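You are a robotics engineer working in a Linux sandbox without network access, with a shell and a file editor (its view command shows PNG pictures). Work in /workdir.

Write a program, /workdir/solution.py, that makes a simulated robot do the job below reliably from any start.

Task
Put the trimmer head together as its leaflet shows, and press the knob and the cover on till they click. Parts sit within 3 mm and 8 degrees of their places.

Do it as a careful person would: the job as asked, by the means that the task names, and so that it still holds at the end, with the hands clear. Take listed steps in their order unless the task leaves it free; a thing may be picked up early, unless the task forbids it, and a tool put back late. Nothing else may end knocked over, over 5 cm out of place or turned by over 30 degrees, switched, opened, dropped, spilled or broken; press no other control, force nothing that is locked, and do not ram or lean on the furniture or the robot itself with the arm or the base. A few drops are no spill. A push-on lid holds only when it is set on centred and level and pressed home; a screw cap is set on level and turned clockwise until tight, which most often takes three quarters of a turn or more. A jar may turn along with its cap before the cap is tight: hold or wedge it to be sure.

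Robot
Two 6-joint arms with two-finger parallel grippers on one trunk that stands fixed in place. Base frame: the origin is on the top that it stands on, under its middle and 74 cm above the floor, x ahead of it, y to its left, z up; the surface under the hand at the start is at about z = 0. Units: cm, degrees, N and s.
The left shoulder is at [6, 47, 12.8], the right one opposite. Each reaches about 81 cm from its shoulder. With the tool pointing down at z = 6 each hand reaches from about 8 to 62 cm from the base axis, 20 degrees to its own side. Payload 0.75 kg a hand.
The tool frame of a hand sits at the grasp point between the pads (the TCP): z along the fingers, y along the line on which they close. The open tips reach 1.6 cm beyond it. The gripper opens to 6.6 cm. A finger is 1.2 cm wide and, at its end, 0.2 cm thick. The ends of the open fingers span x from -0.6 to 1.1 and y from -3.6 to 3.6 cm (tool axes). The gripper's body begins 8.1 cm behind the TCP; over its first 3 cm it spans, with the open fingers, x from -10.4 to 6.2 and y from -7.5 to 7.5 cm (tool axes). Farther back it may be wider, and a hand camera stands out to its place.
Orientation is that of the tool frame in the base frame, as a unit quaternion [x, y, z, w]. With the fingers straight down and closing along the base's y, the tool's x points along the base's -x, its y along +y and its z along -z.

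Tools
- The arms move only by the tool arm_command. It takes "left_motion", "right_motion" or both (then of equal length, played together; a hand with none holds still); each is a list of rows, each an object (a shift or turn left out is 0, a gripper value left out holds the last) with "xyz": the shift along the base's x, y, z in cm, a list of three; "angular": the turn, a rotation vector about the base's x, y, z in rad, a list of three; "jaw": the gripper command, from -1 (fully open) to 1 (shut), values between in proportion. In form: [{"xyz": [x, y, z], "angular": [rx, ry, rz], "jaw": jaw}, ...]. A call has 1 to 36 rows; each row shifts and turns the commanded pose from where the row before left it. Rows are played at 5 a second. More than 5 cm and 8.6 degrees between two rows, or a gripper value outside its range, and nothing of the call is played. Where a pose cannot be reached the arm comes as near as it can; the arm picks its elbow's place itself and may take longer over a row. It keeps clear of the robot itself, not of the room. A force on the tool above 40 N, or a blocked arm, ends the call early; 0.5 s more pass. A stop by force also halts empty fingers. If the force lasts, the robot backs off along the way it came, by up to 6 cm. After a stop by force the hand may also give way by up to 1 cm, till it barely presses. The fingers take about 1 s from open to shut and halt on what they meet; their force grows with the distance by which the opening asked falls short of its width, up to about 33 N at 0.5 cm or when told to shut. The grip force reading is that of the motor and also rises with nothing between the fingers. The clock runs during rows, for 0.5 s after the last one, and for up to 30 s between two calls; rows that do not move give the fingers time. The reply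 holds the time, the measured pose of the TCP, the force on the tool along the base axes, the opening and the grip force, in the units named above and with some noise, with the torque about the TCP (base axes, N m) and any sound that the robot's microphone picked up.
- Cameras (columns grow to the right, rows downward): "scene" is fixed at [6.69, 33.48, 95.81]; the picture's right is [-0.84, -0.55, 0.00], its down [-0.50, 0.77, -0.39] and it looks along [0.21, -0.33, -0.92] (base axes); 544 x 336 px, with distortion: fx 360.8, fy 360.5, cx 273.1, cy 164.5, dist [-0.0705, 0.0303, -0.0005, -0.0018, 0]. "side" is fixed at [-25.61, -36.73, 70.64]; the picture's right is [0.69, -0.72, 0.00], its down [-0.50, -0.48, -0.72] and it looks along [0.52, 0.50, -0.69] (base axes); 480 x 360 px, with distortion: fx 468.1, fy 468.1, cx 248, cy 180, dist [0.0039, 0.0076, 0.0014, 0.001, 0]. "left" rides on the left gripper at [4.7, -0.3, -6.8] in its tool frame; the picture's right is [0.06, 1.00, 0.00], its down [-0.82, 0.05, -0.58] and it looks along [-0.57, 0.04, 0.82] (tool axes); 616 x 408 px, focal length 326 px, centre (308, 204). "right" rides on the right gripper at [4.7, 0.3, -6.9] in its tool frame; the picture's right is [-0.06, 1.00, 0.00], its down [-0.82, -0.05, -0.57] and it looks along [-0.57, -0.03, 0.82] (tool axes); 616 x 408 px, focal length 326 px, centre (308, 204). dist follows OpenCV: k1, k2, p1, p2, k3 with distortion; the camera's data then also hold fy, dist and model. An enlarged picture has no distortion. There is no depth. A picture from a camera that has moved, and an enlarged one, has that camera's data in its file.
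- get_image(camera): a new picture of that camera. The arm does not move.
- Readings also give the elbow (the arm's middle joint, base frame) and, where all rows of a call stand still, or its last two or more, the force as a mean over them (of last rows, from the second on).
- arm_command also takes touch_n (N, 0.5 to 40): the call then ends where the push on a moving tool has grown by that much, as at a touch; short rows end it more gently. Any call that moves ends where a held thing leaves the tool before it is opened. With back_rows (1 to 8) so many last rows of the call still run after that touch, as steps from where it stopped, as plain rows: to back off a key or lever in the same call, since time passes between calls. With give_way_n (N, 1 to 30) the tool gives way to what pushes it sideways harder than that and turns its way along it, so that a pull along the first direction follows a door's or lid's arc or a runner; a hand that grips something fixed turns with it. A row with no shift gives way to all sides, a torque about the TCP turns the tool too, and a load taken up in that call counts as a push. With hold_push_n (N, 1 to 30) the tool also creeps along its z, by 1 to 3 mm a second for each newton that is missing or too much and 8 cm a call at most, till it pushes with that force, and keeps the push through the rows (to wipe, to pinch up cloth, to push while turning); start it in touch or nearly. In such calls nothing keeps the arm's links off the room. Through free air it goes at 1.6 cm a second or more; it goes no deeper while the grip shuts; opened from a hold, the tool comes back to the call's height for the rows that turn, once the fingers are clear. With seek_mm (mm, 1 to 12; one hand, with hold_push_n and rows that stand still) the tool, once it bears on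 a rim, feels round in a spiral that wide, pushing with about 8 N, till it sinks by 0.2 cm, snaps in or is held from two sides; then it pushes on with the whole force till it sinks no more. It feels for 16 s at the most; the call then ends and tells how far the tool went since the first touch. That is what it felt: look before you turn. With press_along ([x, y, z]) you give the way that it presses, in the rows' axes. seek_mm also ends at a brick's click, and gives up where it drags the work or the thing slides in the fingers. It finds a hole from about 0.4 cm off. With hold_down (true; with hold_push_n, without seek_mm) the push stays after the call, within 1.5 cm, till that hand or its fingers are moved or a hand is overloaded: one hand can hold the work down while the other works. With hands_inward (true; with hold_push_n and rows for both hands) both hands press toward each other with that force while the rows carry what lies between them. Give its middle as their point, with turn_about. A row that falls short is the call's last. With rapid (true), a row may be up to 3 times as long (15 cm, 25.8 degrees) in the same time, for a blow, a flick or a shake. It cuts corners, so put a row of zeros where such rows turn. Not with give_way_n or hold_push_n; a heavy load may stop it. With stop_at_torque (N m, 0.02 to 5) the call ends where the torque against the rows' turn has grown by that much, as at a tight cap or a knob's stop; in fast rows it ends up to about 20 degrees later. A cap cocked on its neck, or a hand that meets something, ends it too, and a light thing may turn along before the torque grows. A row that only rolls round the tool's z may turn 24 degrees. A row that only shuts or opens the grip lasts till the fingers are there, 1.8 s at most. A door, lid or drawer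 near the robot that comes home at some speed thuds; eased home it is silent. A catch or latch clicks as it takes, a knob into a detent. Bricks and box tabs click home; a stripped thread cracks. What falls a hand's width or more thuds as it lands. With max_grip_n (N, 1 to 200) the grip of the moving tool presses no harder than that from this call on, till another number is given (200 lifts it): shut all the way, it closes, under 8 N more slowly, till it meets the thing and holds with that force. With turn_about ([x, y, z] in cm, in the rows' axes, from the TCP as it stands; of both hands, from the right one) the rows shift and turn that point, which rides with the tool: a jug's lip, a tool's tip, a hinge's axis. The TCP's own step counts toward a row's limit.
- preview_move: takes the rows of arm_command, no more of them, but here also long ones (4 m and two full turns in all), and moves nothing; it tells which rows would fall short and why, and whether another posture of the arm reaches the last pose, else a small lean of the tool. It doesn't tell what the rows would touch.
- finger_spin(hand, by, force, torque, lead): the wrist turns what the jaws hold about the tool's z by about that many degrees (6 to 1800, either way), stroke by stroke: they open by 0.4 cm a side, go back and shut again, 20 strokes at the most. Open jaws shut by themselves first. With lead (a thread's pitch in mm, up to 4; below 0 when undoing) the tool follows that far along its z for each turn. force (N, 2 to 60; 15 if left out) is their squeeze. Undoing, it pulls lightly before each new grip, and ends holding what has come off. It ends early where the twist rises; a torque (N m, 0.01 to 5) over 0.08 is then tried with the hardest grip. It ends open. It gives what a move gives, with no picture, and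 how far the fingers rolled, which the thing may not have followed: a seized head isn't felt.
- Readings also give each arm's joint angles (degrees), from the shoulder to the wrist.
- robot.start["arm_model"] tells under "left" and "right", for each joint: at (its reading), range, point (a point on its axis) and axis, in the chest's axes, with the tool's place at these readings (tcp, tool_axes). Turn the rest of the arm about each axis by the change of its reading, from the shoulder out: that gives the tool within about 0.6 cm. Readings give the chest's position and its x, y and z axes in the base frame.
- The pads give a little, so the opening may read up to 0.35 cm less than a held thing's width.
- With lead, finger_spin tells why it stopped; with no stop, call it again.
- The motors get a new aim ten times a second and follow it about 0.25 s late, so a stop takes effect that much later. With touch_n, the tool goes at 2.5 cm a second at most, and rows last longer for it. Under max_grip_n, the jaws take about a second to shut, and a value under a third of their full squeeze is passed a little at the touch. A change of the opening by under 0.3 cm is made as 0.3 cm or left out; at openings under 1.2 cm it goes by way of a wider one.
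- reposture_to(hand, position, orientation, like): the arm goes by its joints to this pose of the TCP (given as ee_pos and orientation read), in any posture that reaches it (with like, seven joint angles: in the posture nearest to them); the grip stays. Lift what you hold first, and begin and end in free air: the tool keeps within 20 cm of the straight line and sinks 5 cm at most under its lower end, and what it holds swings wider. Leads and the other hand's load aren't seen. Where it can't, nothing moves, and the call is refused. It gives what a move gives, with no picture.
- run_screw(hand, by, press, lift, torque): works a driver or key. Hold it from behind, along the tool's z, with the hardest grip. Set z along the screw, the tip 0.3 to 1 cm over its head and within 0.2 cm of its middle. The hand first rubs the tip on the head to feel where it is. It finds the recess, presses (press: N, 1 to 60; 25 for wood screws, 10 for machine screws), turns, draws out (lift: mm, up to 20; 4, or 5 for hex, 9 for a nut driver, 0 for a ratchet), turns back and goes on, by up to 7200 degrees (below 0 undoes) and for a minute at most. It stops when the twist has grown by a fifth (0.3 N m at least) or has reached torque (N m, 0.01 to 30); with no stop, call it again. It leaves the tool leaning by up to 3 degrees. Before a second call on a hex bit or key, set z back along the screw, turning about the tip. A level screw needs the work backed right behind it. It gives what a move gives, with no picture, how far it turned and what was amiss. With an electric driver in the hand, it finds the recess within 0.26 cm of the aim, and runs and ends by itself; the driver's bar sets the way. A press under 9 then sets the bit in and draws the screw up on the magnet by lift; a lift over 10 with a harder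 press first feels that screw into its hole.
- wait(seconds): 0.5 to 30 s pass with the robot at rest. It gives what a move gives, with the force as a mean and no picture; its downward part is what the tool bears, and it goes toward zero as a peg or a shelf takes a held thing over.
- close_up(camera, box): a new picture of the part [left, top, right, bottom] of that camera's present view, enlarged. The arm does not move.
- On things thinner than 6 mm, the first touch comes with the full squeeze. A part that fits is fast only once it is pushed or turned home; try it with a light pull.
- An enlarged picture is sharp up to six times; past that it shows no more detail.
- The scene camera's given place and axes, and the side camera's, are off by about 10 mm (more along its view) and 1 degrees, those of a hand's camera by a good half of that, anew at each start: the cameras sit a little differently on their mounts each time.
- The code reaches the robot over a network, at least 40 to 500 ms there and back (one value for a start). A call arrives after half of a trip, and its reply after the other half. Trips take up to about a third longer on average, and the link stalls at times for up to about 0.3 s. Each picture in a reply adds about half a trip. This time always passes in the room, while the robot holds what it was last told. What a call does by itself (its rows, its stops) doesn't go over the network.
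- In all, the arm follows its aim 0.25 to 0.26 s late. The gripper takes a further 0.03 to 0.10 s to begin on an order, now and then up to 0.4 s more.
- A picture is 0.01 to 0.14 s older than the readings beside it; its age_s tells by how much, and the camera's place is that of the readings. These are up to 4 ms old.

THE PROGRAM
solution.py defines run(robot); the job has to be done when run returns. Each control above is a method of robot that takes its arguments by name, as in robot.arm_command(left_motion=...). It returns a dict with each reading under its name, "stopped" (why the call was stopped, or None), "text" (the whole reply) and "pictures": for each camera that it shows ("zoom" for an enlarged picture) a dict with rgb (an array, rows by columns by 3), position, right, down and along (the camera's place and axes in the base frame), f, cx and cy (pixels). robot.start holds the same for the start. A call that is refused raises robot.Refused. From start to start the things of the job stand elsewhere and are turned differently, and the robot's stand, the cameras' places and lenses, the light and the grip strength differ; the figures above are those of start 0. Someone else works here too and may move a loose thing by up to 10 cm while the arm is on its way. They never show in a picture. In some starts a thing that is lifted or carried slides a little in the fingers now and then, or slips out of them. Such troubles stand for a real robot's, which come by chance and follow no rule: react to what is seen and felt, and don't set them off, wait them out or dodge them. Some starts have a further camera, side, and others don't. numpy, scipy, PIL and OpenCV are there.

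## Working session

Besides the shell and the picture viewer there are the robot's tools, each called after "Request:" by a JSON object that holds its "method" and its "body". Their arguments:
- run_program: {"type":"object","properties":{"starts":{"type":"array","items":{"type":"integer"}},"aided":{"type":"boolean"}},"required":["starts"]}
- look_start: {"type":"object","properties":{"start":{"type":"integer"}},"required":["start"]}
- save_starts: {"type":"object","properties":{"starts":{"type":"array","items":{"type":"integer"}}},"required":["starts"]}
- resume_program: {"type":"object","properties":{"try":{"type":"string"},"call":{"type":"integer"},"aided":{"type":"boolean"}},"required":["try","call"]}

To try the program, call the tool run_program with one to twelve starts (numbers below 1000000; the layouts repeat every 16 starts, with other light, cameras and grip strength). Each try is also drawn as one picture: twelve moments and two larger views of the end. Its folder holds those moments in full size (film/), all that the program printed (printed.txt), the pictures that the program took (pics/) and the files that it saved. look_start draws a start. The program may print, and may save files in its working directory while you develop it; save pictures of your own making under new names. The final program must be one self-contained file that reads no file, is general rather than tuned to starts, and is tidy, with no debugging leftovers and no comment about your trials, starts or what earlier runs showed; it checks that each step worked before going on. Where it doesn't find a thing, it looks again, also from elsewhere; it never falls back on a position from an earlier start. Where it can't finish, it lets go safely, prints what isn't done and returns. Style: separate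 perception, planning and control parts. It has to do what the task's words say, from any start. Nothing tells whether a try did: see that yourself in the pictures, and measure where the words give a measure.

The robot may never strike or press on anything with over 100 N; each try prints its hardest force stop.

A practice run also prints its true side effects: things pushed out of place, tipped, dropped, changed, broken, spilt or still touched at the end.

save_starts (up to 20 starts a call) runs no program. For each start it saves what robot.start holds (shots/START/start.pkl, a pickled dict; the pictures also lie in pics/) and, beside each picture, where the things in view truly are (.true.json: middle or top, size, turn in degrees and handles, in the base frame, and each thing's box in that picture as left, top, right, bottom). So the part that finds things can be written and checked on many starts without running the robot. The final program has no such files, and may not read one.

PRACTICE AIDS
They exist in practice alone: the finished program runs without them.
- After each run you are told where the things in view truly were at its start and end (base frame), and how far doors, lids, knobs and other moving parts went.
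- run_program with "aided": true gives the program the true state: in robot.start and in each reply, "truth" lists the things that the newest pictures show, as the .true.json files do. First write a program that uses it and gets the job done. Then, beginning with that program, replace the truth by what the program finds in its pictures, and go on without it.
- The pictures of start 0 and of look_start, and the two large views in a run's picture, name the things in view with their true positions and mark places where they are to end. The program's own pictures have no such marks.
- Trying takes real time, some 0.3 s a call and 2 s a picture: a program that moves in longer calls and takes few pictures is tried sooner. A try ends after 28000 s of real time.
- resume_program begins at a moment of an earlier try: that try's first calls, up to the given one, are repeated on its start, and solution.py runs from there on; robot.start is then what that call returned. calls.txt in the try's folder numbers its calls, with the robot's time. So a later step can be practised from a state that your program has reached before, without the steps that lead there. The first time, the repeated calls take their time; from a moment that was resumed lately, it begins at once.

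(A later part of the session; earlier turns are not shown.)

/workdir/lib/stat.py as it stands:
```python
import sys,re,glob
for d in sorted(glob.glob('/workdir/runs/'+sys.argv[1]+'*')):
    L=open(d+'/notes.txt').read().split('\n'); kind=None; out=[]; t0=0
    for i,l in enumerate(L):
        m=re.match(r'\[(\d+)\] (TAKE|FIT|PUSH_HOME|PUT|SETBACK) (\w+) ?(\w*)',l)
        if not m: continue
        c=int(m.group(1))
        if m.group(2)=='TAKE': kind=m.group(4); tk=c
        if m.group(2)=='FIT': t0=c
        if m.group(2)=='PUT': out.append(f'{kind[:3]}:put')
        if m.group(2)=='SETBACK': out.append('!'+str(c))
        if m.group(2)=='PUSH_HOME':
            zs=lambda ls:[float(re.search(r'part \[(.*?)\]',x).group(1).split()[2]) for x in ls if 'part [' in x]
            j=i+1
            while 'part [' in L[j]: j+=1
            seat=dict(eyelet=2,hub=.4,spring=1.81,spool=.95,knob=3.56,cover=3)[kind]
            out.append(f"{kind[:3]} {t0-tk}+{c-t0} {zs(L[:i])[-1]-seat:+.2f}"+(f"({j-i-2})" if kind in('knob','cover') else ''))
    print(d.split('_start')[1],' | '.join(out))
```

Request:
{"method": "run_program", "body": {"starts": [100,101,102,103,104,105,106,107,108,109,110,113], "aided": false}}

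```text
start 100: the program ran to its end; ended at 765 s after 427 calls; force stops 0; side effects: none; picture: runs/035_start100/film.png
truly, at the start (base frame, cm): trimmer head housing middle [28.9, -2.7, 1.9], turned 167.0 degrees; line eyelet middle [38.9, 3.0, 0.9], turned 13.0 degrees; line eyelet middle [16.6, 0.7, 0.9], turned 161.0 degrees; drive hub middle [38.4, -2.6, 1.1], turned 50.0 degrees; bump spring middle [31.7, 19.2, 1.3], turned 47.0 degrees; wound spool middle [21.9, 33.1, 2.2], turned -98.0 degrees; bump knob middle [18.4, -18.6, 1.4], turned -133.0 degrees; spool cover middle [53.3, -20.0, 1.3], turned 67.0 degrees; trimmer head leaflet middle [65.7, 12.3, 13.3], turned -79.0 degrees
truly, at the end (base frame, cm): trimmer head housing middle [28.4, -2.5, 1.9], turned 163.0 degrees; line eyelet middle [23.7, -1.1, 2.9], turned -16.0 degrees; line eyelet middle [33.0, -3.9, 2.9], turned 163.0 degrees; drive hub middle [28.4, -2.5, 1.5], turned 43.0 degrees; bump spring middle [28.4, -2.6, 3.1], turned 30.0 degrees; wound spool middle [28.4, -2.6, 3.1], turned -116.0 degrees; bump knob middle [28.4, -2.6, 5.0], turned -120.0 degrees; spool cover middle [28.4, -2.5, 4.3], turned 162.0 degrees
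Taking a step up again: the knob is not where it was
The trimmer head is together.
calls 428 clock 573.8 cpu 126 MB 233 zeros [ 0.1 -0.1 -0.  -0.2 -0.5 -2.1] [-1.1 -0.3  0.5  4.4 -1.2 -1.9]

start 101: the program ran to its end; ended at 819 s after 478 calls; force stops 0; side effects: none; picture: runs/035_start101/film.png
truly, at the start (base frame, cm): trimmer head housing middle [24.9, -1.3, 1.9], turned -89.0 degrees; line eyelet middle [7.3, 33.9, 0.9], turned -162.0 degrees; line eyelet middle [20.6, 29.6, 0.9], turned 68.0 degrees; drive hub middle [14.8, 12.7, 1.1], turned -58.0 degrees; bump spring middle [22.6, 10.1, 1.3], turned -134.0 degrees; wound spool middle [31.2, 19.5, 2.2], turned -58.0 degrees; bump knob middle [8.6, -3.6, 1.4], turned -91.0 degrees; spool cover middle [28.1, -16.3, 1.3], turned 67.0 degrees; trimmer head leaflet middle [52.6, 9.1, 13.3], turned -95.0 degrees
truly, at the end (base frame, cm): trimmer head housing middle [25.3, -1.1, 1.9], turned -91.0 degrees; line eyelet middle [25.3, 3.7, 2.9], turned -91.0 degrees; line eyelet middle [25.2, -6.0, 2.9], turned 89.0 degrees; wound spool middle [25.3, -1.1, 3.1], turned -83.0 degrees; bump knob middle [25.3, -1.1, 5.0], turned -17.0 degrees; spool cover middle [25.3, -1.1, 4.3], turned 90.0 degrees
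Taking a step up again: the eyelet is not in the fingers as it should be
The trimmer head is together.
calls 479 clock 653.2 cpu 146 MB 365 zeros [-0.4 -0.  -0.3  1.6 -0.7 -0.8] [-0.2 -0.4  0.1  1.1 -1.2 -2.5]

start 102: the program ran to its end; ended at 772 s after 442 calls; force stops 0; side effects: none; picture: runs/035_start102/film.png
truly, at the start (base frame, cm): trimmer head housing middle [32.0, 12.8, 1.9], turned 171.0 degrees; line eyelet middle [23.3, -0.7, 0.9], turned 109.0 degrees; line eyelet middle [15.4, 10.4, 0.9], turned -45.0 degrees; drive hub middle [10.6, -1.7, 1.1], turned 42.0 degrees; bump spring middle [10.0, 6.4, 1.3], turned 0.0 degrees; wound spool middle [23.3, 27.8, 2.2], turned 116.0 degrees; bump knob middle [30.0, 1.2, 1.4], turned -69.0 degrees; spool cover middle [27.0, -24.5, 1.6], turned -111.0 degrees; trimmer head leaflet middle [54.8, -5.5, 13.3], turned -94.0 degrees
truly, at the end (base frame, cm): trimmer head housing middle [31.9, 13.1, 1.9], turned 170.0 degrees; line eyelet middle [27.1, 13.9, 2.9], turned 170.0 degrees; line eyelet middle [36.7, 12.3, 2.9], turned -10.0 degrees; wound spool middle [31.9, 13.1, 3.1], turned 106.0 degrees; bump knob middle [31.9, 13.1, 5.0], turned -65.0 degrees; spool cover middle [31.9, 13.1, 4.3], turned -10.0 degrees
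The trimmer head is together.
calls 443 clock 771.9 cpu 137 MB 333 zeros [ 1.  -0.3 -0.2 -0.8 -1.1 -3.1] [-1.  -0.5 -0.1  1.8  2.2 -0.9]

start 103: the program ran to its end; ended at 738 s after 464 calls; force stops 0; side effects: none; picture: runs/035_start103/film.png
truly, at the start (base frame, cm): trimmer head housing middle [36.6, 23.9, 1.9], turned -48.0 degrees; line eyelet middle [16.7, 9.5, 0.9], turned 106.0 degrees; line eyelet middle [22.5, 22.8, 0.9], turned 59.0 degrees; drive hub middle [44.1, 5.7, 1.1], turned -92.0 degrees; bump spring middle [33.9, 11.1, 1.3], turned 137.0 degrees; wound spool middle [22.0, 39.9, 2.2], turned -73.0 degrees; bump knob middle [32.4, 2.3, 1.4], turned 74.0 degrees; spool cover middle [28.9, -22.4, 1.4], turned -78.0 degrees; trimmer head leaflet middle [59.2, -7.7, 13.3], turned -83.0 degrees
truly, at the end (base frame, cm): trimmer head housing middle [36.9, 23.8, 1.9], turned -49.0 degrees; line eyelet middle [40.0, 20.1, 2.9], turned -49.0 degrees; wound spool middle [36.8, 23.8, 3.1], turned -76.0 degrees; bump knob middle [36.8, 23.8, 5.0], turned 98.0 degrees; spool cover middle [36.9, 23.8, 4.3], turned -49.0 degrees
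The trimmer head is together.
calls 465 clock 737.9 cpu 121 MB 330 zeros [-0.3 -0.2 -0.2 -0.6  0.7 -4.1] [-1.  -0.3 -0.5  4.4 -0.5 -0.5]

start 104: the program ran to its end; ended at 730 s after 399 calls; force stops 0; side effects: none; picture: runs/035_start104/film.png
truly, at the start (base frame, cm): trimmer head housing middle [32.0, 1.1, 1.9], turned 97.0 degrees; line eyelet middle [33.3, 29.2, 0.9], turned -65.0 degrees; line eyelet middle [24.3, 12.2, 0.9], turned -119.0 degrees; drive hub middle [21.5, -1.9, 1.1], turned -45.0 degrees; bump spring middle [21.5, 4.9, 1.3], turned -169.0 degrees; wound spool middle [42.1, 17.5, 2.2], turned 107.0 degrees; bump knob middle [27.1, -15.0, 1.4], turned -81.0 degrees; spool cover middle [39.9, -14.0, 1.3], turned 111.0 degrees; trimmer head leaflet middle [61.6, -4.5, 13.3], turned -85.0 degrees
truly, at the end (base frame, cm): trimmer head housing middle [32.1, 1.6, 1.9], turned 96.0 degrees; line eyelet middle [31.5, 6.4, 2.9], turned -84.0 degrees; line eyelet middle [32.6, -3.2, 2.9], turned -84.0 degrees; drive hub middle [32.0, 1.6, 1.5], turned -24.0 degrees; bump spring middle [32.1, 1.6, 3.1], turned -165.0 degrees; wound spool middle [32.1, 1.6, 3.1], turned 97.0 degrees; bump knob middle [32.1, 1.6, 5.0], turned -76.0 degrees; spool cover middle [32.1, 1.6, 4.3], turned 96.0 degrees
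The trimmer head is together.
calls 400 clock 595.5 cpu 117 MB 245 zeros [-2.2 -0.2 -0.1  5.9  0.9  0.1] [ 0.2  0.2  0.2 -0.3 -1.1  3.7]

start 105: the program ran to its end; ended at 909 s after 547 calls; force stops 0; side effects: none; picture: runs/035_start105/film.png
truly, at the start (base frame, cm): trimmer head housing middle [17.0, -6.2, 1.9], turned 37.0 degrees; line eyelet middle [24.6, 22.7, 0.9], turned 103.0 degrees; line eyelet middle [12.5, -17.2, 0.9], turned 162.0 degrees; drive hub middle [22.9, 4.6, 1.1], turned -99.0 degrees; bump spring middle [27.6, -21.3, 1.3], turned -51.0 degrees; wound spool middle [8.4, 17.8, 2.2], turned 153.0 degrees; bump knob middle [20.1, -18.1, 1.4], turned -174.0 degrees; spool cover middle [3.2, -29.9, 1.3], turned -131.0 degrees
truly, at the end (base frame, cm): trimmer head housing middle [17.0, -6.9, 1.9], turned 39.0 degrees; line eyelet middle [13.2, -9.9, 2.9], turned 39.0 degrees; line eyelet middle [20.7, -3.9, 2.9], turned -142.0 degrees; wound spool middle [16.9, -6.9, 3.1], turned 161.0 degrees; bump knob middle [16.9, -6.9, 5.0], turned -180.0 degrees; spool cover middle [17.0, -6.9, 4.3], turned -140.0 degrees
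Taking a step up again: the eyelet is not where it was
The trimmer head is together.
calls 548 clock 739.0 cpu 168 MB 381 zeros [-0.3  0.  -0.  -0.1  2.6  0. ] [ 1.1  0.2 -0.1 -2.2  1.1  1.4]

start 106: the program ran to its end; ended at 621 s after 384 calls; force stops 0; side effects: none; picture: runs/035_start106/film.png
truly, at the start (base frame, cm): trimmer head housing middle [28.8, 11.1, 1.9], turned -78.0 degrees; line eyelet middle [19.6, 10.0, 0.9], turned 81.0 degrees; line eyelet middle [39.2, 27.7, 0.9], turned 120.0 degrees; drive hub middle [28.5, 20.6, 1.1], turned -24.0 degrees; bump spring middle [15.5, 0.9, 1.3], turned 40.0 degrees; wound spool middle [19.9, 36.8, 2.2], turned 112.0 degrees; bump knob middle [39.1, -9.1, 1.4], turned 68.0 degrees; spool cover middle [25.1, -24.4, 1.5], turned -37.0 degrees; trimmer head leaflet middle [58.7, 10.3, 13.3], turned -96.0 degrees
truly, at the end (base frame, cm): trimmer head housing middle [28.6, 11.0, 1.9], turned -78.0 degrees; line eyelet middle [27.5, 15.8, 2.9], turned 102.0 degrees; line eyelet middle [29.6, 6.3, 2.9], turned 102.0 degrees; drive hub middle [28.5, 11.0, 1.5], turned -18.0 degrees; bump spring middle [28.5, 11.0, 3.1], turned -28.0 degrees; wound spool middle [28.5, 11.0, 3.1], turned 79.0 degrees; bump knob middle [28.5, 11.0, 5.0], turned 95.0 degrees; spool cover middle [28.6, 11.0, 4.3], turned -77.0 degrees
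The trimmer head is together.
calls 385 clock 488.6 cpu 100 MB 239 zeros [ 0.4 -0.  -0.3 -1.3  0.7  0.4] [0.  0.  0.1 0.1 0.3 2.5]

start 107: the program ran to its end; ended at 663 s after 376 calls; force stops 0; side effects: none; picture: runs/035_start107/film.png
truly, at the start (base frame, cm): trimmer head housing middle [25.8, 6.9, 1.9], turned -32.0 degrees; line eyelet middle [11.1, 29.5, 0.9], turned -71.0 degrees; line eyelet middle [36.3, 27.4, 0.9], turned -91.0 degrees; drive hub middle [22.3, 31.0, 1.1], turned 158.0 degrees; bump spring middle [45.6, 0.4, 1.3], turned -55.0 degrees; wound spool middle [41.9, 43.9, 2.2], turned 6.0 degrees; bump knob middle [21.4, -10.1, 1.4], turned 153.0 degrees; spool cover middle [43.7, -18.0, 1.3], turned 83.0 degrees; trimmer head leaflet middle [67.4, 7.6, 13.3], turned -84.0 degrees
truly, at the end (base frame, cm): trimmer head housing middle [25.9, 7.0, 1.9], turned -34.0 degrees; line eyelet middle [29.9, 4.3, 2.9], turned -35.0 degrees; line eyelet middle [21.9, 9.8, 2.9], turned 146.0 degrees; drive hub middle [25.9, 7.1, 1.5], turned 145.0 degrees; wound spool middle [25.9, 7.1, 3.1], turned -45.0 degrees; bump knob middle [25.9, 7.1, 5.0], turned 162.0 degrees; spool cover middle [25.9, 7.0, 4.3], turned 146.0 degrees
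The trimmer head is together.
calls 377 clock 583.7 cpu 111 MB 234 zeros [ 1.7 -0.1 -0.4 -2.5 -2.1 -5. ] [ 0.1  0.3 -0.2 -2.5  1.4 -2.4]

start 108: the program ran to its end; ended at 676 s after 398 calls; force stops 0; side effects: none; picture: runs/035_start108/film.png
truly, at the start (base frame, cm): trimmer head housing middle [34.1, 4.0, 1.9], turned -91.0 degrees; line eyelet middle [28.0, -10.7, 0.9], turned 64.0 degrees; line eyelet middle [18.0, 14.3, 0.9], turned -79.0 degrees; drive hub middle [14.3, 19.4, 1.1], turned 172.0 degrees; bump spring middle [32.1, -6.5, 1.3], turned -105.0 degrees; wound spool middle [24.2, 29.4, 2.2], turned 172.0 degrees; bump knob middle [11.5, -12.2, 1.4], turned 117.0 degrees; spool cover middle [50.2, -23.8, 1.3], turned -173.0 degrees; trimmer head leaflet middle [61.3, 8.5, 13.3], turned -72.0 degrees
truly, at the end (base frame, cm): trimmer head housing middle [34.4, 4.4, 1.9], turned -92.0 degrees; line eyelet middle [34.2, -0.4, 2.9], turned 88.0 degrees; line eyelet middle [34.5, 9.3, 2.9], turned -92.0 degrees; drive hub middle [34.4, 4.4, 1.5], turned 148.0 degrees; bump spring middle [34.4, 4.5, 3.1], turned -110.0 degrees; wound spool middle [34.4, 4.4, 3.1], turned 147.0 degrees; bump knob middle [34.4, 4.4, 5.0], turned 51.0 degrees; spool cover middle [34.4, 4.4, 4.3], turned -91.0 degrees
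The trimmer head is together.
calls 399 clock 545.1 cpu 121 MB 243 zeros [-0.6 -0.1  0.   3.3 -1.4 -2.3] [ 0.2 -0.1  0.2 -1.7 -0.   0.2]

start 109: the program ran to its end; ended at 1055 s after 553 calls; force stops 0; side effects: none; picture: runs/035_start109/film.png
truly, at the start (base frame, cm): trimmer head housing middle [37.6, 20.0, 1.9], turned -102.0 degrees; line eyelet middle [33.4, 10.8, 0.9], turned 20.0 degrees; line eyelet middle [36.1, 31.2, 0.9], turned -166.0 degrees; drive hub middle [15.4, 6.7, 1.1], turned -111.0 degrees; bump spring middle [38.8, 4.3, 1.3], turned -152.0 degrees; wound spool middle [23.9, 34.2, 2.2], turned -144.0 degrees; bump knob middle [25.4, 23.5, 1.4], turned 90.0 degrees; spool cover middle [35.7, -7.6, 1.4], turned 91.0 degrees; trimmer head leaflet middle [63.0, 24.4, 13.3], turned -74.0 degrees
truly, at the end (base frame, cm): trimmer head housing middle [36.8, 20.4, 1.9], turned -89.0 degrees; line eyelet middle [36.8, 15.5, 2.9], turned 91.0 degrees; line eyelet middle [36.8, 25.3, 2.9], turned -89.0 degrees; drive hub middle [36.7, 20.4, 1.5], turned -29.0 degrees; bump spring middle [36.7, 20.4, 3.1], turned -160.0 degrees; wound spool middle [36.8, 20.4, 3.1], turned -159.0 degrees; bump knob middle [36.8, 20.4, 5.0], turned 89.0 degrees; spool cover middle [36.8, 20.4, 4.3], turned 91.0 degrees
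Taking a step up again: the hub is not seen in the fingers
Taking a step up again: the hub is not where it was
The trimmer head is together.
calls 554 clock 1054.5 cpu 193 MB 260 zeros [-0.5  0.1 -0.3  2.9 -1.3 -0.9] [ 0.7  0.1  0.1 -4.8  0.7 -2.5]

start 110: the program ran to its end; ended at 700 s after 395 calls; force stops 0; side effects: none; picture: runs/035_start110/film.png
truly, at the start (base frame, cm): trimmer head housing middle [32.8, -1.2, 1.9], turned 166.0 degrees; line eyelet middle [17.3, -8.9, 0.9], turned 27.0 degrees; line eyelet middle [40.7, 38.5, 0.9], turned -2.0 degrees; drive hub middle [17.9, 7.7, 1.1], turned -75.0 degrees; bump spring middle [30.8, 36.2, 1.3], turned -19.0 degrees; wound spool middle [37.1, 26.1, 2.2], turned 147.0 degrees; bump knob middle [29.4, 11.0, 1.4], turned 12.0 degrees; spool cover middle [26.9, -25.0, 1.5], turned -10.0 degrees; trimmer head leaflet middle [60.0, 6.0, 13.3], turned -79.0 degrees
truly, at the end (base frame, cm): trimmer head housing middle [40.8, -5.3, 1.9], turned 171.0 degrees; line eyelet middle [45.6, -6.1, 2.9], turned -9.0 degrees; line eyelet middle [36.0, -4.5, 2.9], turned -9.0 degrees; drive hub middle [40.8, -5.3, 1.5], turned 170.0 degrees; bump spring middle [40.9, -5.4, 3.1], turned -44.0 degrees; wound spool middle [40.8, -5.3, 3.1], turned 121.0 degrees; bump knob middle [40.8, -5.3, 5.0], turned 3.0 degrees; spool cover middle [40.8, -5.3, 4.3], turned -10.0 degrees
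The trimmer head is together.
calls 396 clock 574.7 cpu 110 MB 244 zeros [-0.5  0.1 -0.6  1.7 -0.3  2.8] [ 0.7  0.2  0.1 -2.4 -1.7  1.5]

start 113: the program ran to its end; ended at 887 s after 452 calls; force stops 0; side effects: none; picture: runs/035_start113/film.png
truly, at the start (base frame, cm): trimmer head housing middle [42.6, -3.3, 1.9], turned -144.0 degrees; line eyelet middle [47.8, 16.3, 0.9], turned 1.0 degrees; line eyelet middle [44.0, 12.2, 0.9], turned 146.0 degrees; drive hub middle [26.5, 26.7, 1.1], turned -114.0 degrees; bump spring middle [26.5, 12.5, 1.3], turned -118.0 degrees; wound spool middle [14.9, 8.1, 2.2], turned -93.0 degrees; bump knob middle [18.8, -10.4, 1.4], turned 20.0 degrees; spool cover middle [43.9, -19.7, 1.3], turned -31.0 degrees; trimmer head leaflet middle [64.9, 3.4, 13.3], turned -86.0 degrees
truly, at the end (base frame, cm): trimmer head housing middle [42.6, -3.2, 1.9], turned -153.0 degrees; line eyelet middle [38.3, -5.4, 2.9], turned 26.0 degrees; line eyelet middle [46.9, -1.0, 2.9], turned -153.0 degrees; wound spool middle [42.6, -3.1, 3.1], turned -36.0 degrees; bump knob middle [42.6, -3.1, 5.0], turned 3.0 degrees; spool cover middle [42.6, -3.2, 4.3], turned 27.0 degrees
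The trimmer head is together.
calls 453 clock 725.7 cpu 133 MB 370 zeros [-0.8  0.  -0.1  3.1 -0.1 -1.2] [-0.8 -0.3  0.   2.1  0.1  0.4]
```

```bash
cd /workdir && python3 lib/stat.py 035; grep -B32 -A32 "SETBACK the hub is not seen" runs/035_start109/notes.txt | cut -c1-165; grep -B6 -A8 "SETBACK" runs/035_start105/notes.txt | cut -c1-165
```

```text
100 eye 13+18 -0.06 | eye 13+24 +0.03 | hub 15+18 -0.01 | spr 14+20 -0.12 | spo 14+31 +0.02 | !311 | kno 13+25 +0.15(4) | cov 13+44 +0.09(5)
101 eye 13+27 -0.08 | !178 | eye 13+22 -0.01 | hub 13+27 +0.02 | spr 13+24 +0.04 | spo 13+29 +0.06 | kno:put | kno 13+18 +0.18(4) | cov 12+25 +0.20(4)
102 eye 17+20 -0.03 | eye 14+19 +0.15 | hub:put | hub 14+31 +0.02 | spr 13+23 +0.08 | spo 14+27 +0.07 | kno 15+16 +0.18(4) | cov:put | cov 16+17 +0.15(5)
103 eye 14+83 -0.14 | eye 16+15 -0.04 | hub 14+29 +0.02 | spr 13+14 +0.00 | spo 13+28 +0.01 | kno 13+20 +0.13(4) | cov:put | cov 11+19 +0.14(5)
104 eye 14+17 +0.03 | eye 14+28 +0.14 | hub 16+30 +0.10 | spr 14+26 +0.10 | spo 15+29 +0.01 | kno 14+19 +0.14(4) | cov 14+18 +0.12(5)
105 eye:put | eye 13+22 +0.14 | eye:put | !212 | eye 15+57 +0.02 | hub 14+23 +0.08 | spr 13+18 +0.06 | spo 12+29 +0.02 | kno 15+19 +0.16(4) | cov:put | cov 11+19 +0.15(4)
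106 eye 15+18 -0.05 | eye 15+21 -0.04 | hub 15+27 +0.17 | spr 17+20 +0.12 | spo 13+27 +0.11 | kno 15+27 +0.09(5) | cov 12+14 +0.15(5)
107 eye 13+25 -0.10 | eye 14+17 +0.12 | hub 13+20 +0.08 | spr 18+13 +0.12 | spo 15+25 +0.15 | kno 13+18 +0.13(5) | cov 11+24 +0.12(4)
108 eye 13+27 +0.21 | eye 15+16 +0.01 | hub 13+24 +0.04 | spr 14+23 +0.07 | spo 11+31 +0.48 | kno 14+17 +0.09(5) | cov 10+19 +0.16(5)
109 eye 16+16 +0.07 | eye 14+18 +0.13 | !303 | hub:put | !322 | hub 14+34 +0.01 | spr 15+14 +0.10 | spo 11+21 +0.00 | kno 13+21 +0.14(4) | cov 10+32 +0.44(6)
110 eye 14+22 +0.01 | eye 16+24 +0.11 | hub 16+25 +0.04 | spr 14+18 +0.09 | spo 10+23 +0.08 | kno 15+20 +0.10(4) | cov 12+21 +0.12(5)
113 eye 13+27 +0.11 | eye 14+20 -0.01 | hub:put | hub 16+35 +0.25 | spr 14+15 +0.11 | spo 12+25 +0.02 | kno 15+22 +0.15(5) | cov 10+26 +0.14(6)
[272]     l 3r tip [38.09 19.59  2.76] w2.53 [0.3, -0.1, -1.0]  part [38.05 19.6   1.83] t0.4 y-40.5 
[273]     l 3r tip [38.09 19.5   2.74] w2.53 [-3.6, 3.0, -2.3]  part [38.06 19.51  1.82] t0.2 y-40.3 
[274]     l 3r tip [38.09 19.51  2.77] w2.53 [-4.0, 4.1, -1.1]  part [38.06 19.52  1.84] t0.2 y-40.3 
[275]     l 3r tip [38.14 19.54  2.79] w2.53 [0.2, -0.5, -1.1]  part [38.11 19.55  1.87] t0.3 y-40.1 
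[276]     l 3r tip [38.23 19.34  2.75] w2.53 [1.2, -1.1, -1.3]  part [38.2  19.34  1.83] t0.4 y-40.5 
[277]     l 3r tip [38.08 19.51  2.78] w2.53 [1.6, -0.5, -1.3]  part [38.05 19.52  1.86] t0.2 y-40.6 
[278]     l 3r tip [38.13 19.46  2.78] w2.53 [-0.7, 0.6, -0.2]  part [38.1  19.47  1.86] t0.1 y-40.6 
[279]     l 6r tip [38.12 19.48  2.38] w2.53 [-0.9, 0.2, 2.3]  part [38.09 19.49  1.46] t0.1 y-40.4 
[280]     l 6r tip [38.25 19.37  2.25] w2.54 [-5.4, 4.7, 5.4]  part [38.22 19.37  1.33] t0.4 y-40.4 
[281]     l 4r tip [38.25 19.39  2.24] w2.53 [-0.7, 0.5, 7.9]  part [38.22 19.39  1.32] t0.3 y-40.5 
[282]     l 4r tip [38.26 19.39  2.22] w2.53 [4.6, -3.5, 7.3]  part [38.23 19.39  1.3 ] t0.5 y-42.8 
[283]     l 4r tip [37.96 19.38  2.2 ] w2.54 [-3.1, 4.5, 6.5]  part [37.92 19.38  1.28] t0.3 y-35.7 
[284]     l 4r tip [37.97 19.37  2.21] w2.54 [0.9, -0.4, 6.1]  part [37.93 19.37  1.28] t0.5 y-37.0 
[285]     l 4r tip [37.77 19.36  2.19] w2.54 [-2.5, 1.6, 6.7]  part [37.73 19.36  1.26] t0.3 y-29.5 
[286]     l 4r tip [37.78 19.35  2.19] w2.54 [-3.6, 2.8, 5.8]  part [37.74 19.34  1.26] t0.7 y-31.1 
[287]     l 4r tip [37.78 19.31  2.18] w2.54 [-5.9, 4.2, 6.7]  part [37.75 19.31  1.26] t0.4 y-24.0 
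[288]     l 4r tip [37.79 19.31  2.19] w2.54 [-7.8, 4.6, 7.4]  part [37.76 19.3   1.27] t0.4 y-25.0 
[289]     l 4r tip [37.72 19.29  2.19] w2.54 [-5.4, 5.5, 5.9]  part [37.69 19.29  1.26] t0.4 y-17.3 
[290]     l 4r tip [37.74 19.28  2.19] w2.54 [-1.6, 0.2, 7.8]  part [37.7  19.27  1.26] t0.8 y-19.2 
[291]     l 4r tip [37.81 19.28  2.19] w2.54 [-6.1, 5.0, 5.4]  part [37.78 19.27  1.26] t0.3 y-11.6 
[292]     l 4r tip [37.85 19.26  2.17] w2.54 [-4.1, 1.7, 5.9]  part [37.82 19.24  1.25] t0.4 y-13.2 
[293]     l 4r tip [37.92 19.29  2.17] w2.54 [-1.1, 0.8, 7.8]  part [37.89 19.28  1.25] t0.3 y-5.6 
[294]     l 4r tip [37.93 19.28  2.16] w2.54 [-0.7, -0.3, 6.3]  part [37.9  19.26  1.24] t0.2 y-7.1 
[295]     l 4r tip [38.   19.29  2.09] w2.54 [2.2, -1.9, 7.7]  part [37.97 19.27  1.17] t0.2 y0.4 
[296]     l 4r tip [37.97 19.35  2.08] w2.54 [-4.5, 3.5, 4.7]  part [37.94 19.33  1.16] t0.4 y-1.0 
[297]     l 4r tip [38.09 19.37  1.99] w2.54 [2.5, -1.2, 7.3]  part [38.06 19.36  1.06] t0.2 y6.7 
[298]     l 4r tip [38.11 19.37  1.92] w2.54 [1.8, -2.3, 7.0]  part [38.08 19.36  0.99] t0.2 y4.9 
[299]     l 4r tip [38.21 19.41  1.79] w2.54 [5.2, -3.5, 7.6]  part [38.18 19.39  0.86] t0.2 y12.6 
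[300]     l 4r tip [38.2  19.44  1.77] w2.54 [1.7, -1.9, 5.9]  part [38.18 19.42  0.84] t0.2 y11.0 
[301]     l 4r tip [38.28 19.5   1.67] w2.54 [6.4, -4.1, 7.8]  part [38.27 19.48  0.75] t0.3 y18.5 
[303]   find#238 l hub HELD 0.41 n541 at [37.75 19.53  1.04] yaw 18.4 d [-0.5   0.08  0.29] [ 3.3 12.9 -0. ]
[303]   find#239 l hub HELD 0.41 n531 at [37.77 19.48  1.05] yaw 18.5 d [-0.48  0.04  0.3 ] [-0.3 13.1  0. ]
[303] SETBACK the hub is not seen in the fingers
[303] RECOVER cpu 121
[304]     l 6r tip [38.28 19.49  1.68] w2.54 [5.8, -3.2, 6.8]  part [38.26 19.47  0.76] t0.2 y18.6 
[305]     l 9r tip [38.31 19.43  5.84] w2.54 [1.4, 0.3, -2.5]  part [38.29 19.41  4.92] t0.2 y18.7 
[305] PUT left  cpu 121
[306]     l 21r tip [16.06  6.37  2.39] w2.53 [0.6, -2.1, 2.6]  part [16.03  6.35  1.47] t0.2 y0.1 
[308]   find#240 l hub HELD 0.42 n530 at [15.59  6.51  1.57] yaw 0.4 d [-0.45  0.17  0.15] [ 3.3 12.3  0.4]
[308]   find#241 l hub HELD 0.35 n505 at [16.11  6.27  1.12] yaw 0.0 d [ 0.06 -0.06 -0.3 ] [0.6 2.  0. ]
[309]     l 5r tip [15.84  6.34  1.25] w2.53 [2.2, -6.4, 5.1]  part [15.81  6.33  0.33] t0.1 y-0.1 
[310]     l 6r tip [15.73  6.32  1.18] w2.53 [2.6, -4.9, 9.9]  part [15.7   6.29  0.26] t0.5 y0.4 
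[310] LET_GO left cpu 122
[311]     l 6r tip [15.68  6.59  0.72] w3.93 [0.6, -0.3, 3.6]  
[312]     l 7r tip [15.64  6.65  3.75] w3.93 [0.1, -0.6, -3.5]  
[313]     r 6r tip [ 27.92 -47.04  26.43] w6.6 [0.9, 0.6, -1.3]  
[314]     l 21r tip [18.82  8.8  24.17] w6.6 [1.6, -5.8, 0.8]  
[315] SCAN left cpu 122
[316]   find#242 l eyelet REST 0.35 n178 at [15.29  6.55  0.  ] yaw 16.5 d [0.79 0.3  0.  ] [-0.   0.  16.5]
[316]   find#243 l hub REST 0.80 n362 at [14.8   6.47 -0.05] yaw 0.0 d [ 0.3   0.22 -0.05] [-0.  0.  0.]
[316]   find#244 l spring REST 0.38 n453 at [14.9   6.48  0.03] yaw -61.6 d [0.4  0.23 0.03] [ -0.    0.1 -61.6]
[316] TAKE left hub   cpu 127
[317]     l 26r tip [15.98  6.51  9.96] w6.6 [-1.2, 1.0, 1.7]  
[319]   find#245 l hub TRAC 0.80 n358 at [14.79  6.54 -0.03] yaw 0.0 d [-0.01  0.07 -0.03] [ 0.  -0.1  0. ]
[320]     l 7r tip [14.93  6.55  3.24] w4.2 [1.5, -2.0, 2.4]  
[322]   find#246 l hub TRAC 0.05 n483 at [15.69  5.74 -0.  ] yaw 0.0 d [ 0.9 -0.8 -0. ] [-0.  0. -0.]
[322] SETBACK the hub is not where it was
[322] RECOVER cpu 127
[323]     l 6r tip [14.82  6.62  3.08] w5.6 [0.7, -3.3, 1.2]  
[324]     l 7r tip [14.78  6.7   6.09] w5.6 [-0.3, 0.2, -4.4]  
[325]     r 6r tip [ 27.92 -47.04  26.44] w6.6 [0.8, -0.2, -0.2]  
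[326]     l 26r tip [18.15  8.98 23.98] w6.6 [-2.5, 8.0, -5.2]  
[327] SCAN left cpu 128
[328]   find#247 l eyelet REST 0.33 n181 at [17.95  1.77  0.01] yaw 92.8 d [-0.05  0.52  0.01] [-0.  -0.  92.8]
[328]   find#248 l hub REST 0.79 n361 at [18.05  1.43 -0.05] yaw -0.0 d [ 0.05  0.18 -0.05] [-0.1  0.  -0. ]
[206]   find#118 r spring REST 0.26 n448 at [27.07 -3.1   0.01] yaw 46.6 d [ 0.07 -0.1   0.01] [ 0.   0.  46.6]
[206] TAKE right eyelet   cpu 74
[207]     r 11r tip [24.88 -4.24  9.35] w6.59 [0.1, -1.3, 1.8]  
[209]   find#119 r eyelet TRAC 0.78 n170 at [27.04 -3.06 -0.  ] yaw 120.2 d [ 0.01  0.02 -0.  ] [-0.   0.   0.1]
[210]     r 7r tip [26.96 -3.04  2.77] w3.0 [-2.6, -5.9, 0.7]  
[212]   find#120 r eyelet TRAC 0.07 n277 at [26.26 -3.12 -0.01] yaw 121.6 d [-0.78 -0.06 -0.01] [ 0.  -0.   1.3]
[212] SETBACK the eyelet is not where it was
[212] RECOVER cpu 75
[213]     l 6r tip [27.67 46.97 26.62] w4.76 [0.8, -0.5, 0.1]  
[214]     r 6r tip [26.99 -2.97  2.78] w4.41 [-3.2, -4.1, 0.7]  
[215]     r 7r tip [26.96 -3.03  5.63] w4.41 [0.4, 1.6, -3.9]  
[216]     r 11r tip [25.31 -7.26 24.05] w6.59 [-3.5, -5.5, -3.5]  
[217] SCAN right cpu 76
[218]   find#121 r eyelet REST 0.28 n169 at [ 39.31 -15.2    0.  ] yaw -179.8 d [-0.19  1.05  0.  ] [  -0.    -0.  -179.8]
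[218]   find#122 r hub REST 0.17 n319 at [ 39.12 -15.33  -0.01] yaw 0.0 d [-0.38  0.92 -0.01] [0. 0. 0.]
```

```bash
cd /workdir && awk '/\] FIT/{f=1} f{print; n++} n>105{exit}' runs/035_start103/notes.txt | cut -c1-150; grep FAIL tmp/rand0.txt; wc -l tmp/rand0.txt
```

```text
[97] FIT left  cpu 32
[97] PEER left  cpu 32
[98]     l 26r tip [39.93 20.83  6.98] w0.87 [-7.9, 4.1, -0.6]  part [39.89 20.83  6.28] t0.3 y-47.6 
[100]   find#49 l eyelet HELD 0.78 n230 at [39.95 20.73  6.17] yaw -47.5 d [-0.02  0.01 -0.1 ] [-0.1 -0.3  0.1]
[100]   find#50 l eyelet HELD 0.78 n230 at [39.95 20.73  6.17] yaw -47.5 d [-0.02  0.01 -0.1 ] [-0.1 -0.3  0.1]
[100]   find#51 l housing TRAC 0.81 n312 at [36.76 24.37  0.01] yaw -47.2 d [0.05 0.02 0.01] [ 0. -0.  0.]
[101]     l 3r tip [40.03 20.75  7.14] w0.87 [-4.5, 3.9, -2.7]  part [39.96 20.76  6.33] t0.1 y-47.2 
[102]     l 6r tip [40.06 20.76  5.24] w0.87 [-0.2, -0.6, 1.1]  part [39.98 20.77  4.43] t0.1 y-47.6 
[104]   find#52 l eyelet HELD 0.77 n229 at [40.09 20.62  4.45] yaw -47.6 d [ 0.01 -0.02  0.  ] [-0.1  0.2  0. ]
[104]   find#53 l eyelet HELD 0.77 n229 at [40.09 20.62  4.45] yaw -47.6 d [ 0.01 -0.02  0.  ] [-0.1  0.2  0. ]
[104]   find#54 l housing TRAC 0.79 n296 at [36.77 24.34  0.02] yaw -47.2 d [ 0.01 -0.04  0.02] [-0. -0. -0.]
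[105]     l 4r tip [40.17 20.72  4.96] w0.87 [-0.2, 0.0, 2.6]  part [40.1  20.74  4.15] t0.3 y-46.8 
[106]     l 3r tip [40.09 20.75  4.93] w0.87 [0.0, -0.1, -0.2]  part [40.02 20.77  4.12] t0.0 y-47.4 
[107]     l 3r tip [40.09 20.77  4.94] w0.87 [-2.9, 3.3, -0.9]  part [40.01 20.79  4.13] t0.1 y-47.3 
[108]     l 3r tip [40.2  20.71  4.95] w0.87 [3.3, -3.5, 0.4]  part [40.13 20.72  4.14] t0.3 y-47.0 
[109]     l 3r tip [40.22 20.7   4.95] w0.87 [0.9, -1.0, -1.0]  part [40.14 20.72  4.14] t0.4 y-47.3 
[110]     l 3r tip [40.18 20.68  4.96] w0.87 [3.0, -2.1, -0.8]  part [40.11 20.69  4.15] t0.3 y-47.3 
[111]     l 3r tip [40.12 20.81  4.97] w0.87 [1.3, 0.2, 0.7]  part [40.04 20.83  4.16] t0.2 y-47.4 
[112]     l 3r tip [40.2  20.7   4.96] w0.87 [2.7, -2.1, -1.3]  part [40.12 20.72  4.15] t0.3 y-47.2 
[113]     l 3r tip [40.08 20.7   4.97] w0.87 [-0.3, -0.3, -1.0]  part [40.   20.72  4.16] t0.1 y-47.5 
[114]     l 3r tip [40.02 20.8   4.99] w0.87 [-2.7, 1.8, -1.0]  part [39.94 20.82  4.18] t0.2 y-47.6 
[115]     l 3r tip [40.16 20.84  4.99] w0.87 [-4.4, 2.5, -0.5]  part [40.09 20.86  4.18] t0.3 y-47.1 
[116]     l 6r tip [40.18 20.74  4.51] w0.87 [0.9, -1.9, 2.7]  part [40.1  20.75  3.7 ] t0.1 y-47.2 
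[117]     l 6r tip [40.29 20.63  4.48] w0.87 [0.7, -1.2, 9.6]  part [40.21 20.65  3.67] t0.4 y-47.3 
[118]     l 4r tip [40.26 20.67  4.47] w0.9 [3.8, -2.5, 9.9]  part [40.19 20.68  3.66] t0.3 y-47.5 
[119]     l 4r tip [40.26 20.67  4.47] w0.9 [3.8, -2.1, 9.8]  part [40.18 20.69  3.66] t0.3 y-47.5 
[120]     l 5r tip [40.32 20.6   5.14] w0.9 [3.3, -3.1, -3.7]  part [40.25 20.61  4.33] t0.6 y-47.3 
[121]     l 3r tip [40.06 20.75  5.16] w0.9 [-0.6, -0.4, -2.3]  part [39.98 20.77  4.35] t0.2 y-47.0 
[123]   find#55 l eyelet HELD 0.80 n232 at [40.07 20.65  4.38] yaw -47.1 d [-0.01  0.02  0.01] [ 0.7  0.6 -0.1]
[123]   find#56 l eyelet HELD 0.80 n232 at [40.07 20.65  4.38] yaw -47.1 d [-0.01  0.02  0.01] [ 0.7  0.6 -0.1]
[123]   find#57 l housing TRAC 0.78 n275 at [36.79 24.33  0.02] yaw -47.5 d [ 0.02 -0.01  0.02] [ 0.  -0.  -0.2]
[124]     l 5r tip [40.09 20.72  4.86] w0.87 [4.7, -4.7, -1.1]  part [40.01 20.75  4.06] t0.2 y-47.4 
[125]     l 3r tip [40.19 20.78  4.87] w0.87 [-1.3, 2.6, -1.0]  part [40.11 20.81  4.07] t0.4 y-47.2 
[126]     l 3r tip [40.12 20.7   4.89] w0.87 [-0.4, 0.1, -1.0]  part [40.04 20.72  4.09] t0.1 y-47.6 
[127]     l 3r tip [40.16 20.68  4.9 ] w0.87 [2.7, -2.6, -0.7]  part [40.08 20.7   4.1 ] t0.2 y-47.4 
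[128]     l 3r tip [40.11 20.74  4.9 ] w0.87 [-4.3, 4.2, -0.6]  part [40.02 20.76  4.1 ] t0.3 y-47.4 
[129]     l 3r tip [40.16 20.73  4.93] w0.87 [0.6, -0.1, -0.8]  part [40.08 20.75  4.13] t0.3 y-47.4 
[130]     l 7r tip [40.19 20.62  4.47] w0.87 [2.1, -2.5, 5.0]  part [40.1  20.64  3.67] t0.1 y-48.1 
[131]     l 7r tip [40.27 20.58  4.48] w0.87 [-0.1, -0.6, 5.9]  part [40.19 20.6   3.68] t0.5 y-47.8 
[132]     l 4r tip [40.26 20.61  4.47] w0.87 [3.4, -3.0, 8.1]  part [40.19 20.63  3.68] t0.4 y-47.8 
[133]     l 4r tip [40.26 20.61  4.48] w0.87 [3.8, -3.4, 7.2]  part [40.18 20.63  3.68] t0.4 y-47.8 
[134]     l 5r tip [40.3  20.55  5.13] w0.87 [1.8, -1.5, -3.3]  part [40.22 20.57  4.33] t0.8 y-48.0 
[135]     l 3r tip [40.1  20.69  5.34] w0.87 [-2.9, 3.4, -3.2]  part [40.01 20.71  4.54] t0.1 y-47.7 
[137]   find#58 l eyelet HELD 0.77 n231 at [40.1  20.58  4.55] yaw -47.7 d [ 0.   -0.    0.01] [-0.4 -0.   0. ]
[137]   find#59 l eyelet HELD 0.77 n231 at [40.1  20.58  4.55] yaw -47.7 d [ 0.   -0.    0.01] [-0.4 -0.   0. ]
[137]   find#60 l housing TRAC 0.77 n276 at [36.8  24.29  0.01] yaw -47.0 d [ 0.02 -0.04  0.01] [ 0.  -0.   0.5]
[138]     l 5r tip [40.22 20.63  4.84] w0.87 [-3.4, 2.6, 0.8]  part [40.13 20.65  4.04] t0.2 y-47.1 
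[139]     l 3r tip [40.28 20.73  4.85] w0.87 [-0.1, 0.4, -0.7]  part [40.2  20.76  4.05] t0.1 y-46.8 
[140]     l 3r tip [40.23 20.82  4.83] w0.87 [-1.8, 2.1, -1.6]  part [40.15 20.85  4.04] t0.3 y-46.8 
[141]     l 3r tip [40.16 20.76  4.89] w0.87 [-2.8, 2.5, -0.8]  part [40.08 20.78  4.09] t0.4 y-47.2 
[142]     l 3r tip [40.38 20.62  4.88] w0.87 [2.8, -2.1, 0.4]  part [40.3  20.64  4.08] t0.3 y-47.2 
[143]     l 3r tip [40.35 20.64  4.86] w0.87 [4.2, -3.6, 1.0]  part [40.28 20.67  4.06] t0.3 y-47.0 
[144]     l 3r tip [40.27 20.77  4.86] w0.87 [-1.4, 0.9, -0.7]  part [40.19 20.8   4.06] t0.3 y-47.0 
[145]     l 6r tip [40.24 20.71  4.51] w0.87 [4.0, -2.5, 4.6]  part [40.16 20.73  3.72] t0.1 y-46.9 
[146]     l 6r tip [40.37 20.57  4.46] w0.9 [0.9, -1.7, 8.5]  part [40.3  20.59  3.66] t0.4 y-47.0 
[147]     l 4r tip [40.31 20.67  4.45] w0.9 [3.4, -2.4, 8.6]  part [40.23 20.69  3.65] t0.2 y-47.5 
[148]     l 4r tip [40.32 20.67  4.46] w0.9 [3.3, -2.5, 9.5]  part [40.24 20.69  3.66] t0.3 y-47.5 
[149]     l 5r tip [40.31 20.71  5.08] w0.9 [-1.6, 1.0, -4.0]  part [40.23 20.73  4.29] t0.1 y-47.6 
[150]     l 3r tip [40.14 20.79  5.13] w0.9 [0.8, -1.2, -1.8]  part [40.05 20.82  4.34] t0.3 y-46.9 
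[152]   find#61 l eyelet HELD 0.81 n230 at [40.12 20.72  4.35] yaw -46.9 d [-0.02  0.02  0.  ] [0.4 0.2 0.1]
[152]   find#62 l eyelet HELD 0.81 n230 at [40.12 20.72  4.35] yaw -46.9 d [-0.02  0.02  0.  ] [0.4 0.2 0.1]
[152]   find#63 l housing TRAC 0.77 n270 at [36.82 24.28  0.01] yaw -47.1 d [ 0.02 -0.01  0.01] [ 0.  -0.  -0.1]
[153]     l 4r tip [40.31 20.67  5.02] w0.9 [2.4, -1.5, 2.1]  part [40.22 20.69  4.23] t0.1 y-47.0 
[154]     l 3r tip [40.21 20.76  4.79] w0.87 [5.6, -3.1, 0.8]  part [40.13 20.78  4.  ] t0.1 y-47.2 
[155]     l 3r tip [40.09 20.62  4.79] w0.87 [2.0, -2.4, -0.1]  part [40.01 20.64  4.  ] t0.3 y-47.2 
[156]     l 3r tip [40.24 20.67  4.78] w0.87 [1.7, -1.6, 0.1]  part [40.16 20.69  3.99] t0.2 y-46.8 
[157]     l 3r tip [40.1  20.73  4.78] w0.87 [-2.5, 2.1, -1.5]  part [40.01 20.75  3.99] t0.2 y-47.2 
[158]     l 3r tip [40.13 20.6   4.82] w0.87 [2.0, -0.8, -0.2]  part [40.04 20.62  4.03] t0.3 y-47.2 
[159]     l 3r tip [40.17 20.68  4.78] w0.87 [-1.5, 2.0, -1.2]  part [40.08 20.7   3.99] t0.1 y-47.2 
[160]     l 6r tip [40.27 20.61  4.48] w0.87 [2.8, -1.9, 5.5]  part [40.19 20.63  3.69] t0.2 y-47.0 
[161]     l 7r tip [40.33 20.56  4.47] w0.9 [-0.5, 0.6, 9.3]  part [40.25 20.57  3.68] t0.5 y-47.0 
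[162]     l 4r tip [40.24 20.61  4.47] w0.9 [-0.1, 1.3, 3.8]  part [40.16 20.63  3.68] t0.3 y-47.2 
[163]     l 4r tip [40.21 20.63  4.47] w0.87 [0.1, 0.7, 5.9]  part [40.13 20.65  3.68] t0.2 y-47.3 
[164]     l 5r tip [40.26 20.6   5.09] w0.87 [3.5, -3.3, -3.2]  part [40.18 20.62  4.3 ] t0.4 y-47.2 
[165]     l 3r tip [40.06 20.66  5.16] w0.87 [-2.8, 1.9, -2.4]  part [39.98 20.68  4.37] t0.2 y-47.4 
[166]     l 3r tip [40.27 20.55  5.2 ] w0.87 [3.2, -2.4, 0.3]  part [40.19 20.57  4.41] t0.4 y-46.9 
[167]     l 3r tip [40.28 20.65  5.22] w0.87 [1.6, -1.3, -1.0]  part [40.2  20.67  4.43] t0.4 y-47.0 
[169]   find#64 l eyelet HELD 0.80 n229 at [40.19 20.62  4.42] yaw -47.2 d [-0.07  0.06 -0.01] [-0.1 -0.1 -0.1]
[169]   find#65 l eyelet HELD 0.80 n230 at [40.19 20.62  4.42] yaw -47.2 d [-0.07  0.05 -0.01] [-0.1 -0.1 -0.1]
[169]   find#66 l housing TRAC 0.77 n262 at [36.8  24.3   0.02] yaw -47.2 d [-0.02  0.03  0.02] [ 0.  -0.  -0.1]
[170]     l 4r tip [40.1  20.74  4.74] w0.87 [-3.3, 1.4, 1.1]  part [40.01 20.76  3.95] t0.4 y-47.3 
[171]     l 3r tip [40.26 20.61  4.75] w0.87 [2.8, -3.7, 0.4]  part [40.17 20.62  3.95] t0.3 y-46.9 
[172]     l 3r tip [40.23 20.7   4.75] w0.87 [3.2, -2.4, -1.1]  part [40.15 20.72  3.95] t0.3 y-47.3 
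[173]     l 6r tip [40.17 20.69  4.39] w0.87 [0.0, -1.1, 2.3]  part [40.08 20.71  3.6 ] t0.2 y-47.3 
[174]     l 6r tip [40.22 20.65  4.06] w0.87 [1.3, -0.9, 1.6]  part [40.13 20.67  3.26] t0.2 y-47.5 
[175]     l 7r tip [40.26 20.6   3.81] w0.87 [3.5, -3.2, 1.8]  part [40.17 20.62  3.01] t0.3 y-47.7 
[176]     l 6r tip [40.19 20.61  3.44] w0.87 [2.0, -1.6, 2.8]  part [40.11 20.63  2.64] t0.2 y-47.3 
[177]     l 6r tip [40.32 20.55  3.18] w0.87 [-0.1, 0.4, 2.7]  part [40.24 20.57  2.38] t0.4 y-47.3 
[178]     l 7r tip [40.17 20.65  2.66] w0.87 [3.3, -3.0, 5.6]  part [40.08 20.67  1.86] t0.1 y-47.4 
[180]   find#67 l eyelet HELD 0.82 n153 at [40.19 20.56  1.91] yaw -47.4 d [0.02 0.   0.01] [ 0.2 -0.7  0. ]
[180]   find#68 l eyelet HELD 0.82 n153 at [40.19 20.56  1.91] yaw -47.4 d [0.02 0.   0.01] [ 0.2 -0.7  0. ]
[180]   find#69 l housing TRAC 0.78 n233 at [36.9  24.18  0.02] yaw -47.5 d [ 0.1  -0.12  0.02] [ 0.  -0.  -0.3]
[180] PUSH_HOME left  cpu 40
[181]     l 4r tip [40.07 20.69  2.67] w0.87 [-4.4, 2.7, 5.3]  part [40.   20.72  1.89] t0.5 y-47.7 
[182]     l 4r tip [40.02 20.68  2.71] w0.87 [-5.3, 3.5, -0.9]  part [39.93 20.71  1.93] t0.3 y-48.2 
[182] LET_GO left cpu 40
[183]     l 6r tip [40.07 20.69  2.74] w2.28 [-3.1, 2.5, -0.2]  
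[184]     l 6r tip [39.96 20.86  4.88] w2.28 [-0.6, 0.7, -4.1]  
[184] SITS left eyelet cpu 40
[185]     l 20r tip [34.99 25.   13.42] w6.6 [2.4, -3.3, -0.1]  
[187]   find#70 l housing TRAC 0.82 n716 at [36.79 24.23  0.02] yaw -47.8 d [-0.11  0.05  0.02] [-0.1  0.  -0.3]
[188]   find#71 l eyelet SEAT 0.82 n245 at [40.04 20.62  2.01] yaw -48.0 d [-0.01 -0.02  0.01] [-0.  -0.3 -0.1]
[188] TAKE left eyelet   cpu 43
[189]     l 16r tip [18.09 10.03  9.77] w6.6 [-1.9, 5.4, -1.1]  
[191]   find#72 l eyelet TRAC 0.76 n151 at [16.92  9.72 -0.02] yaw 106.6 d [-0.01  0.01 -0.02] [-0.  0.  0.]
[192]     l 7r tip [16.85  9.55  2.88] w3.0 [1.0, -0.9, 2.3]  
34 tmp/rand0.txt
```

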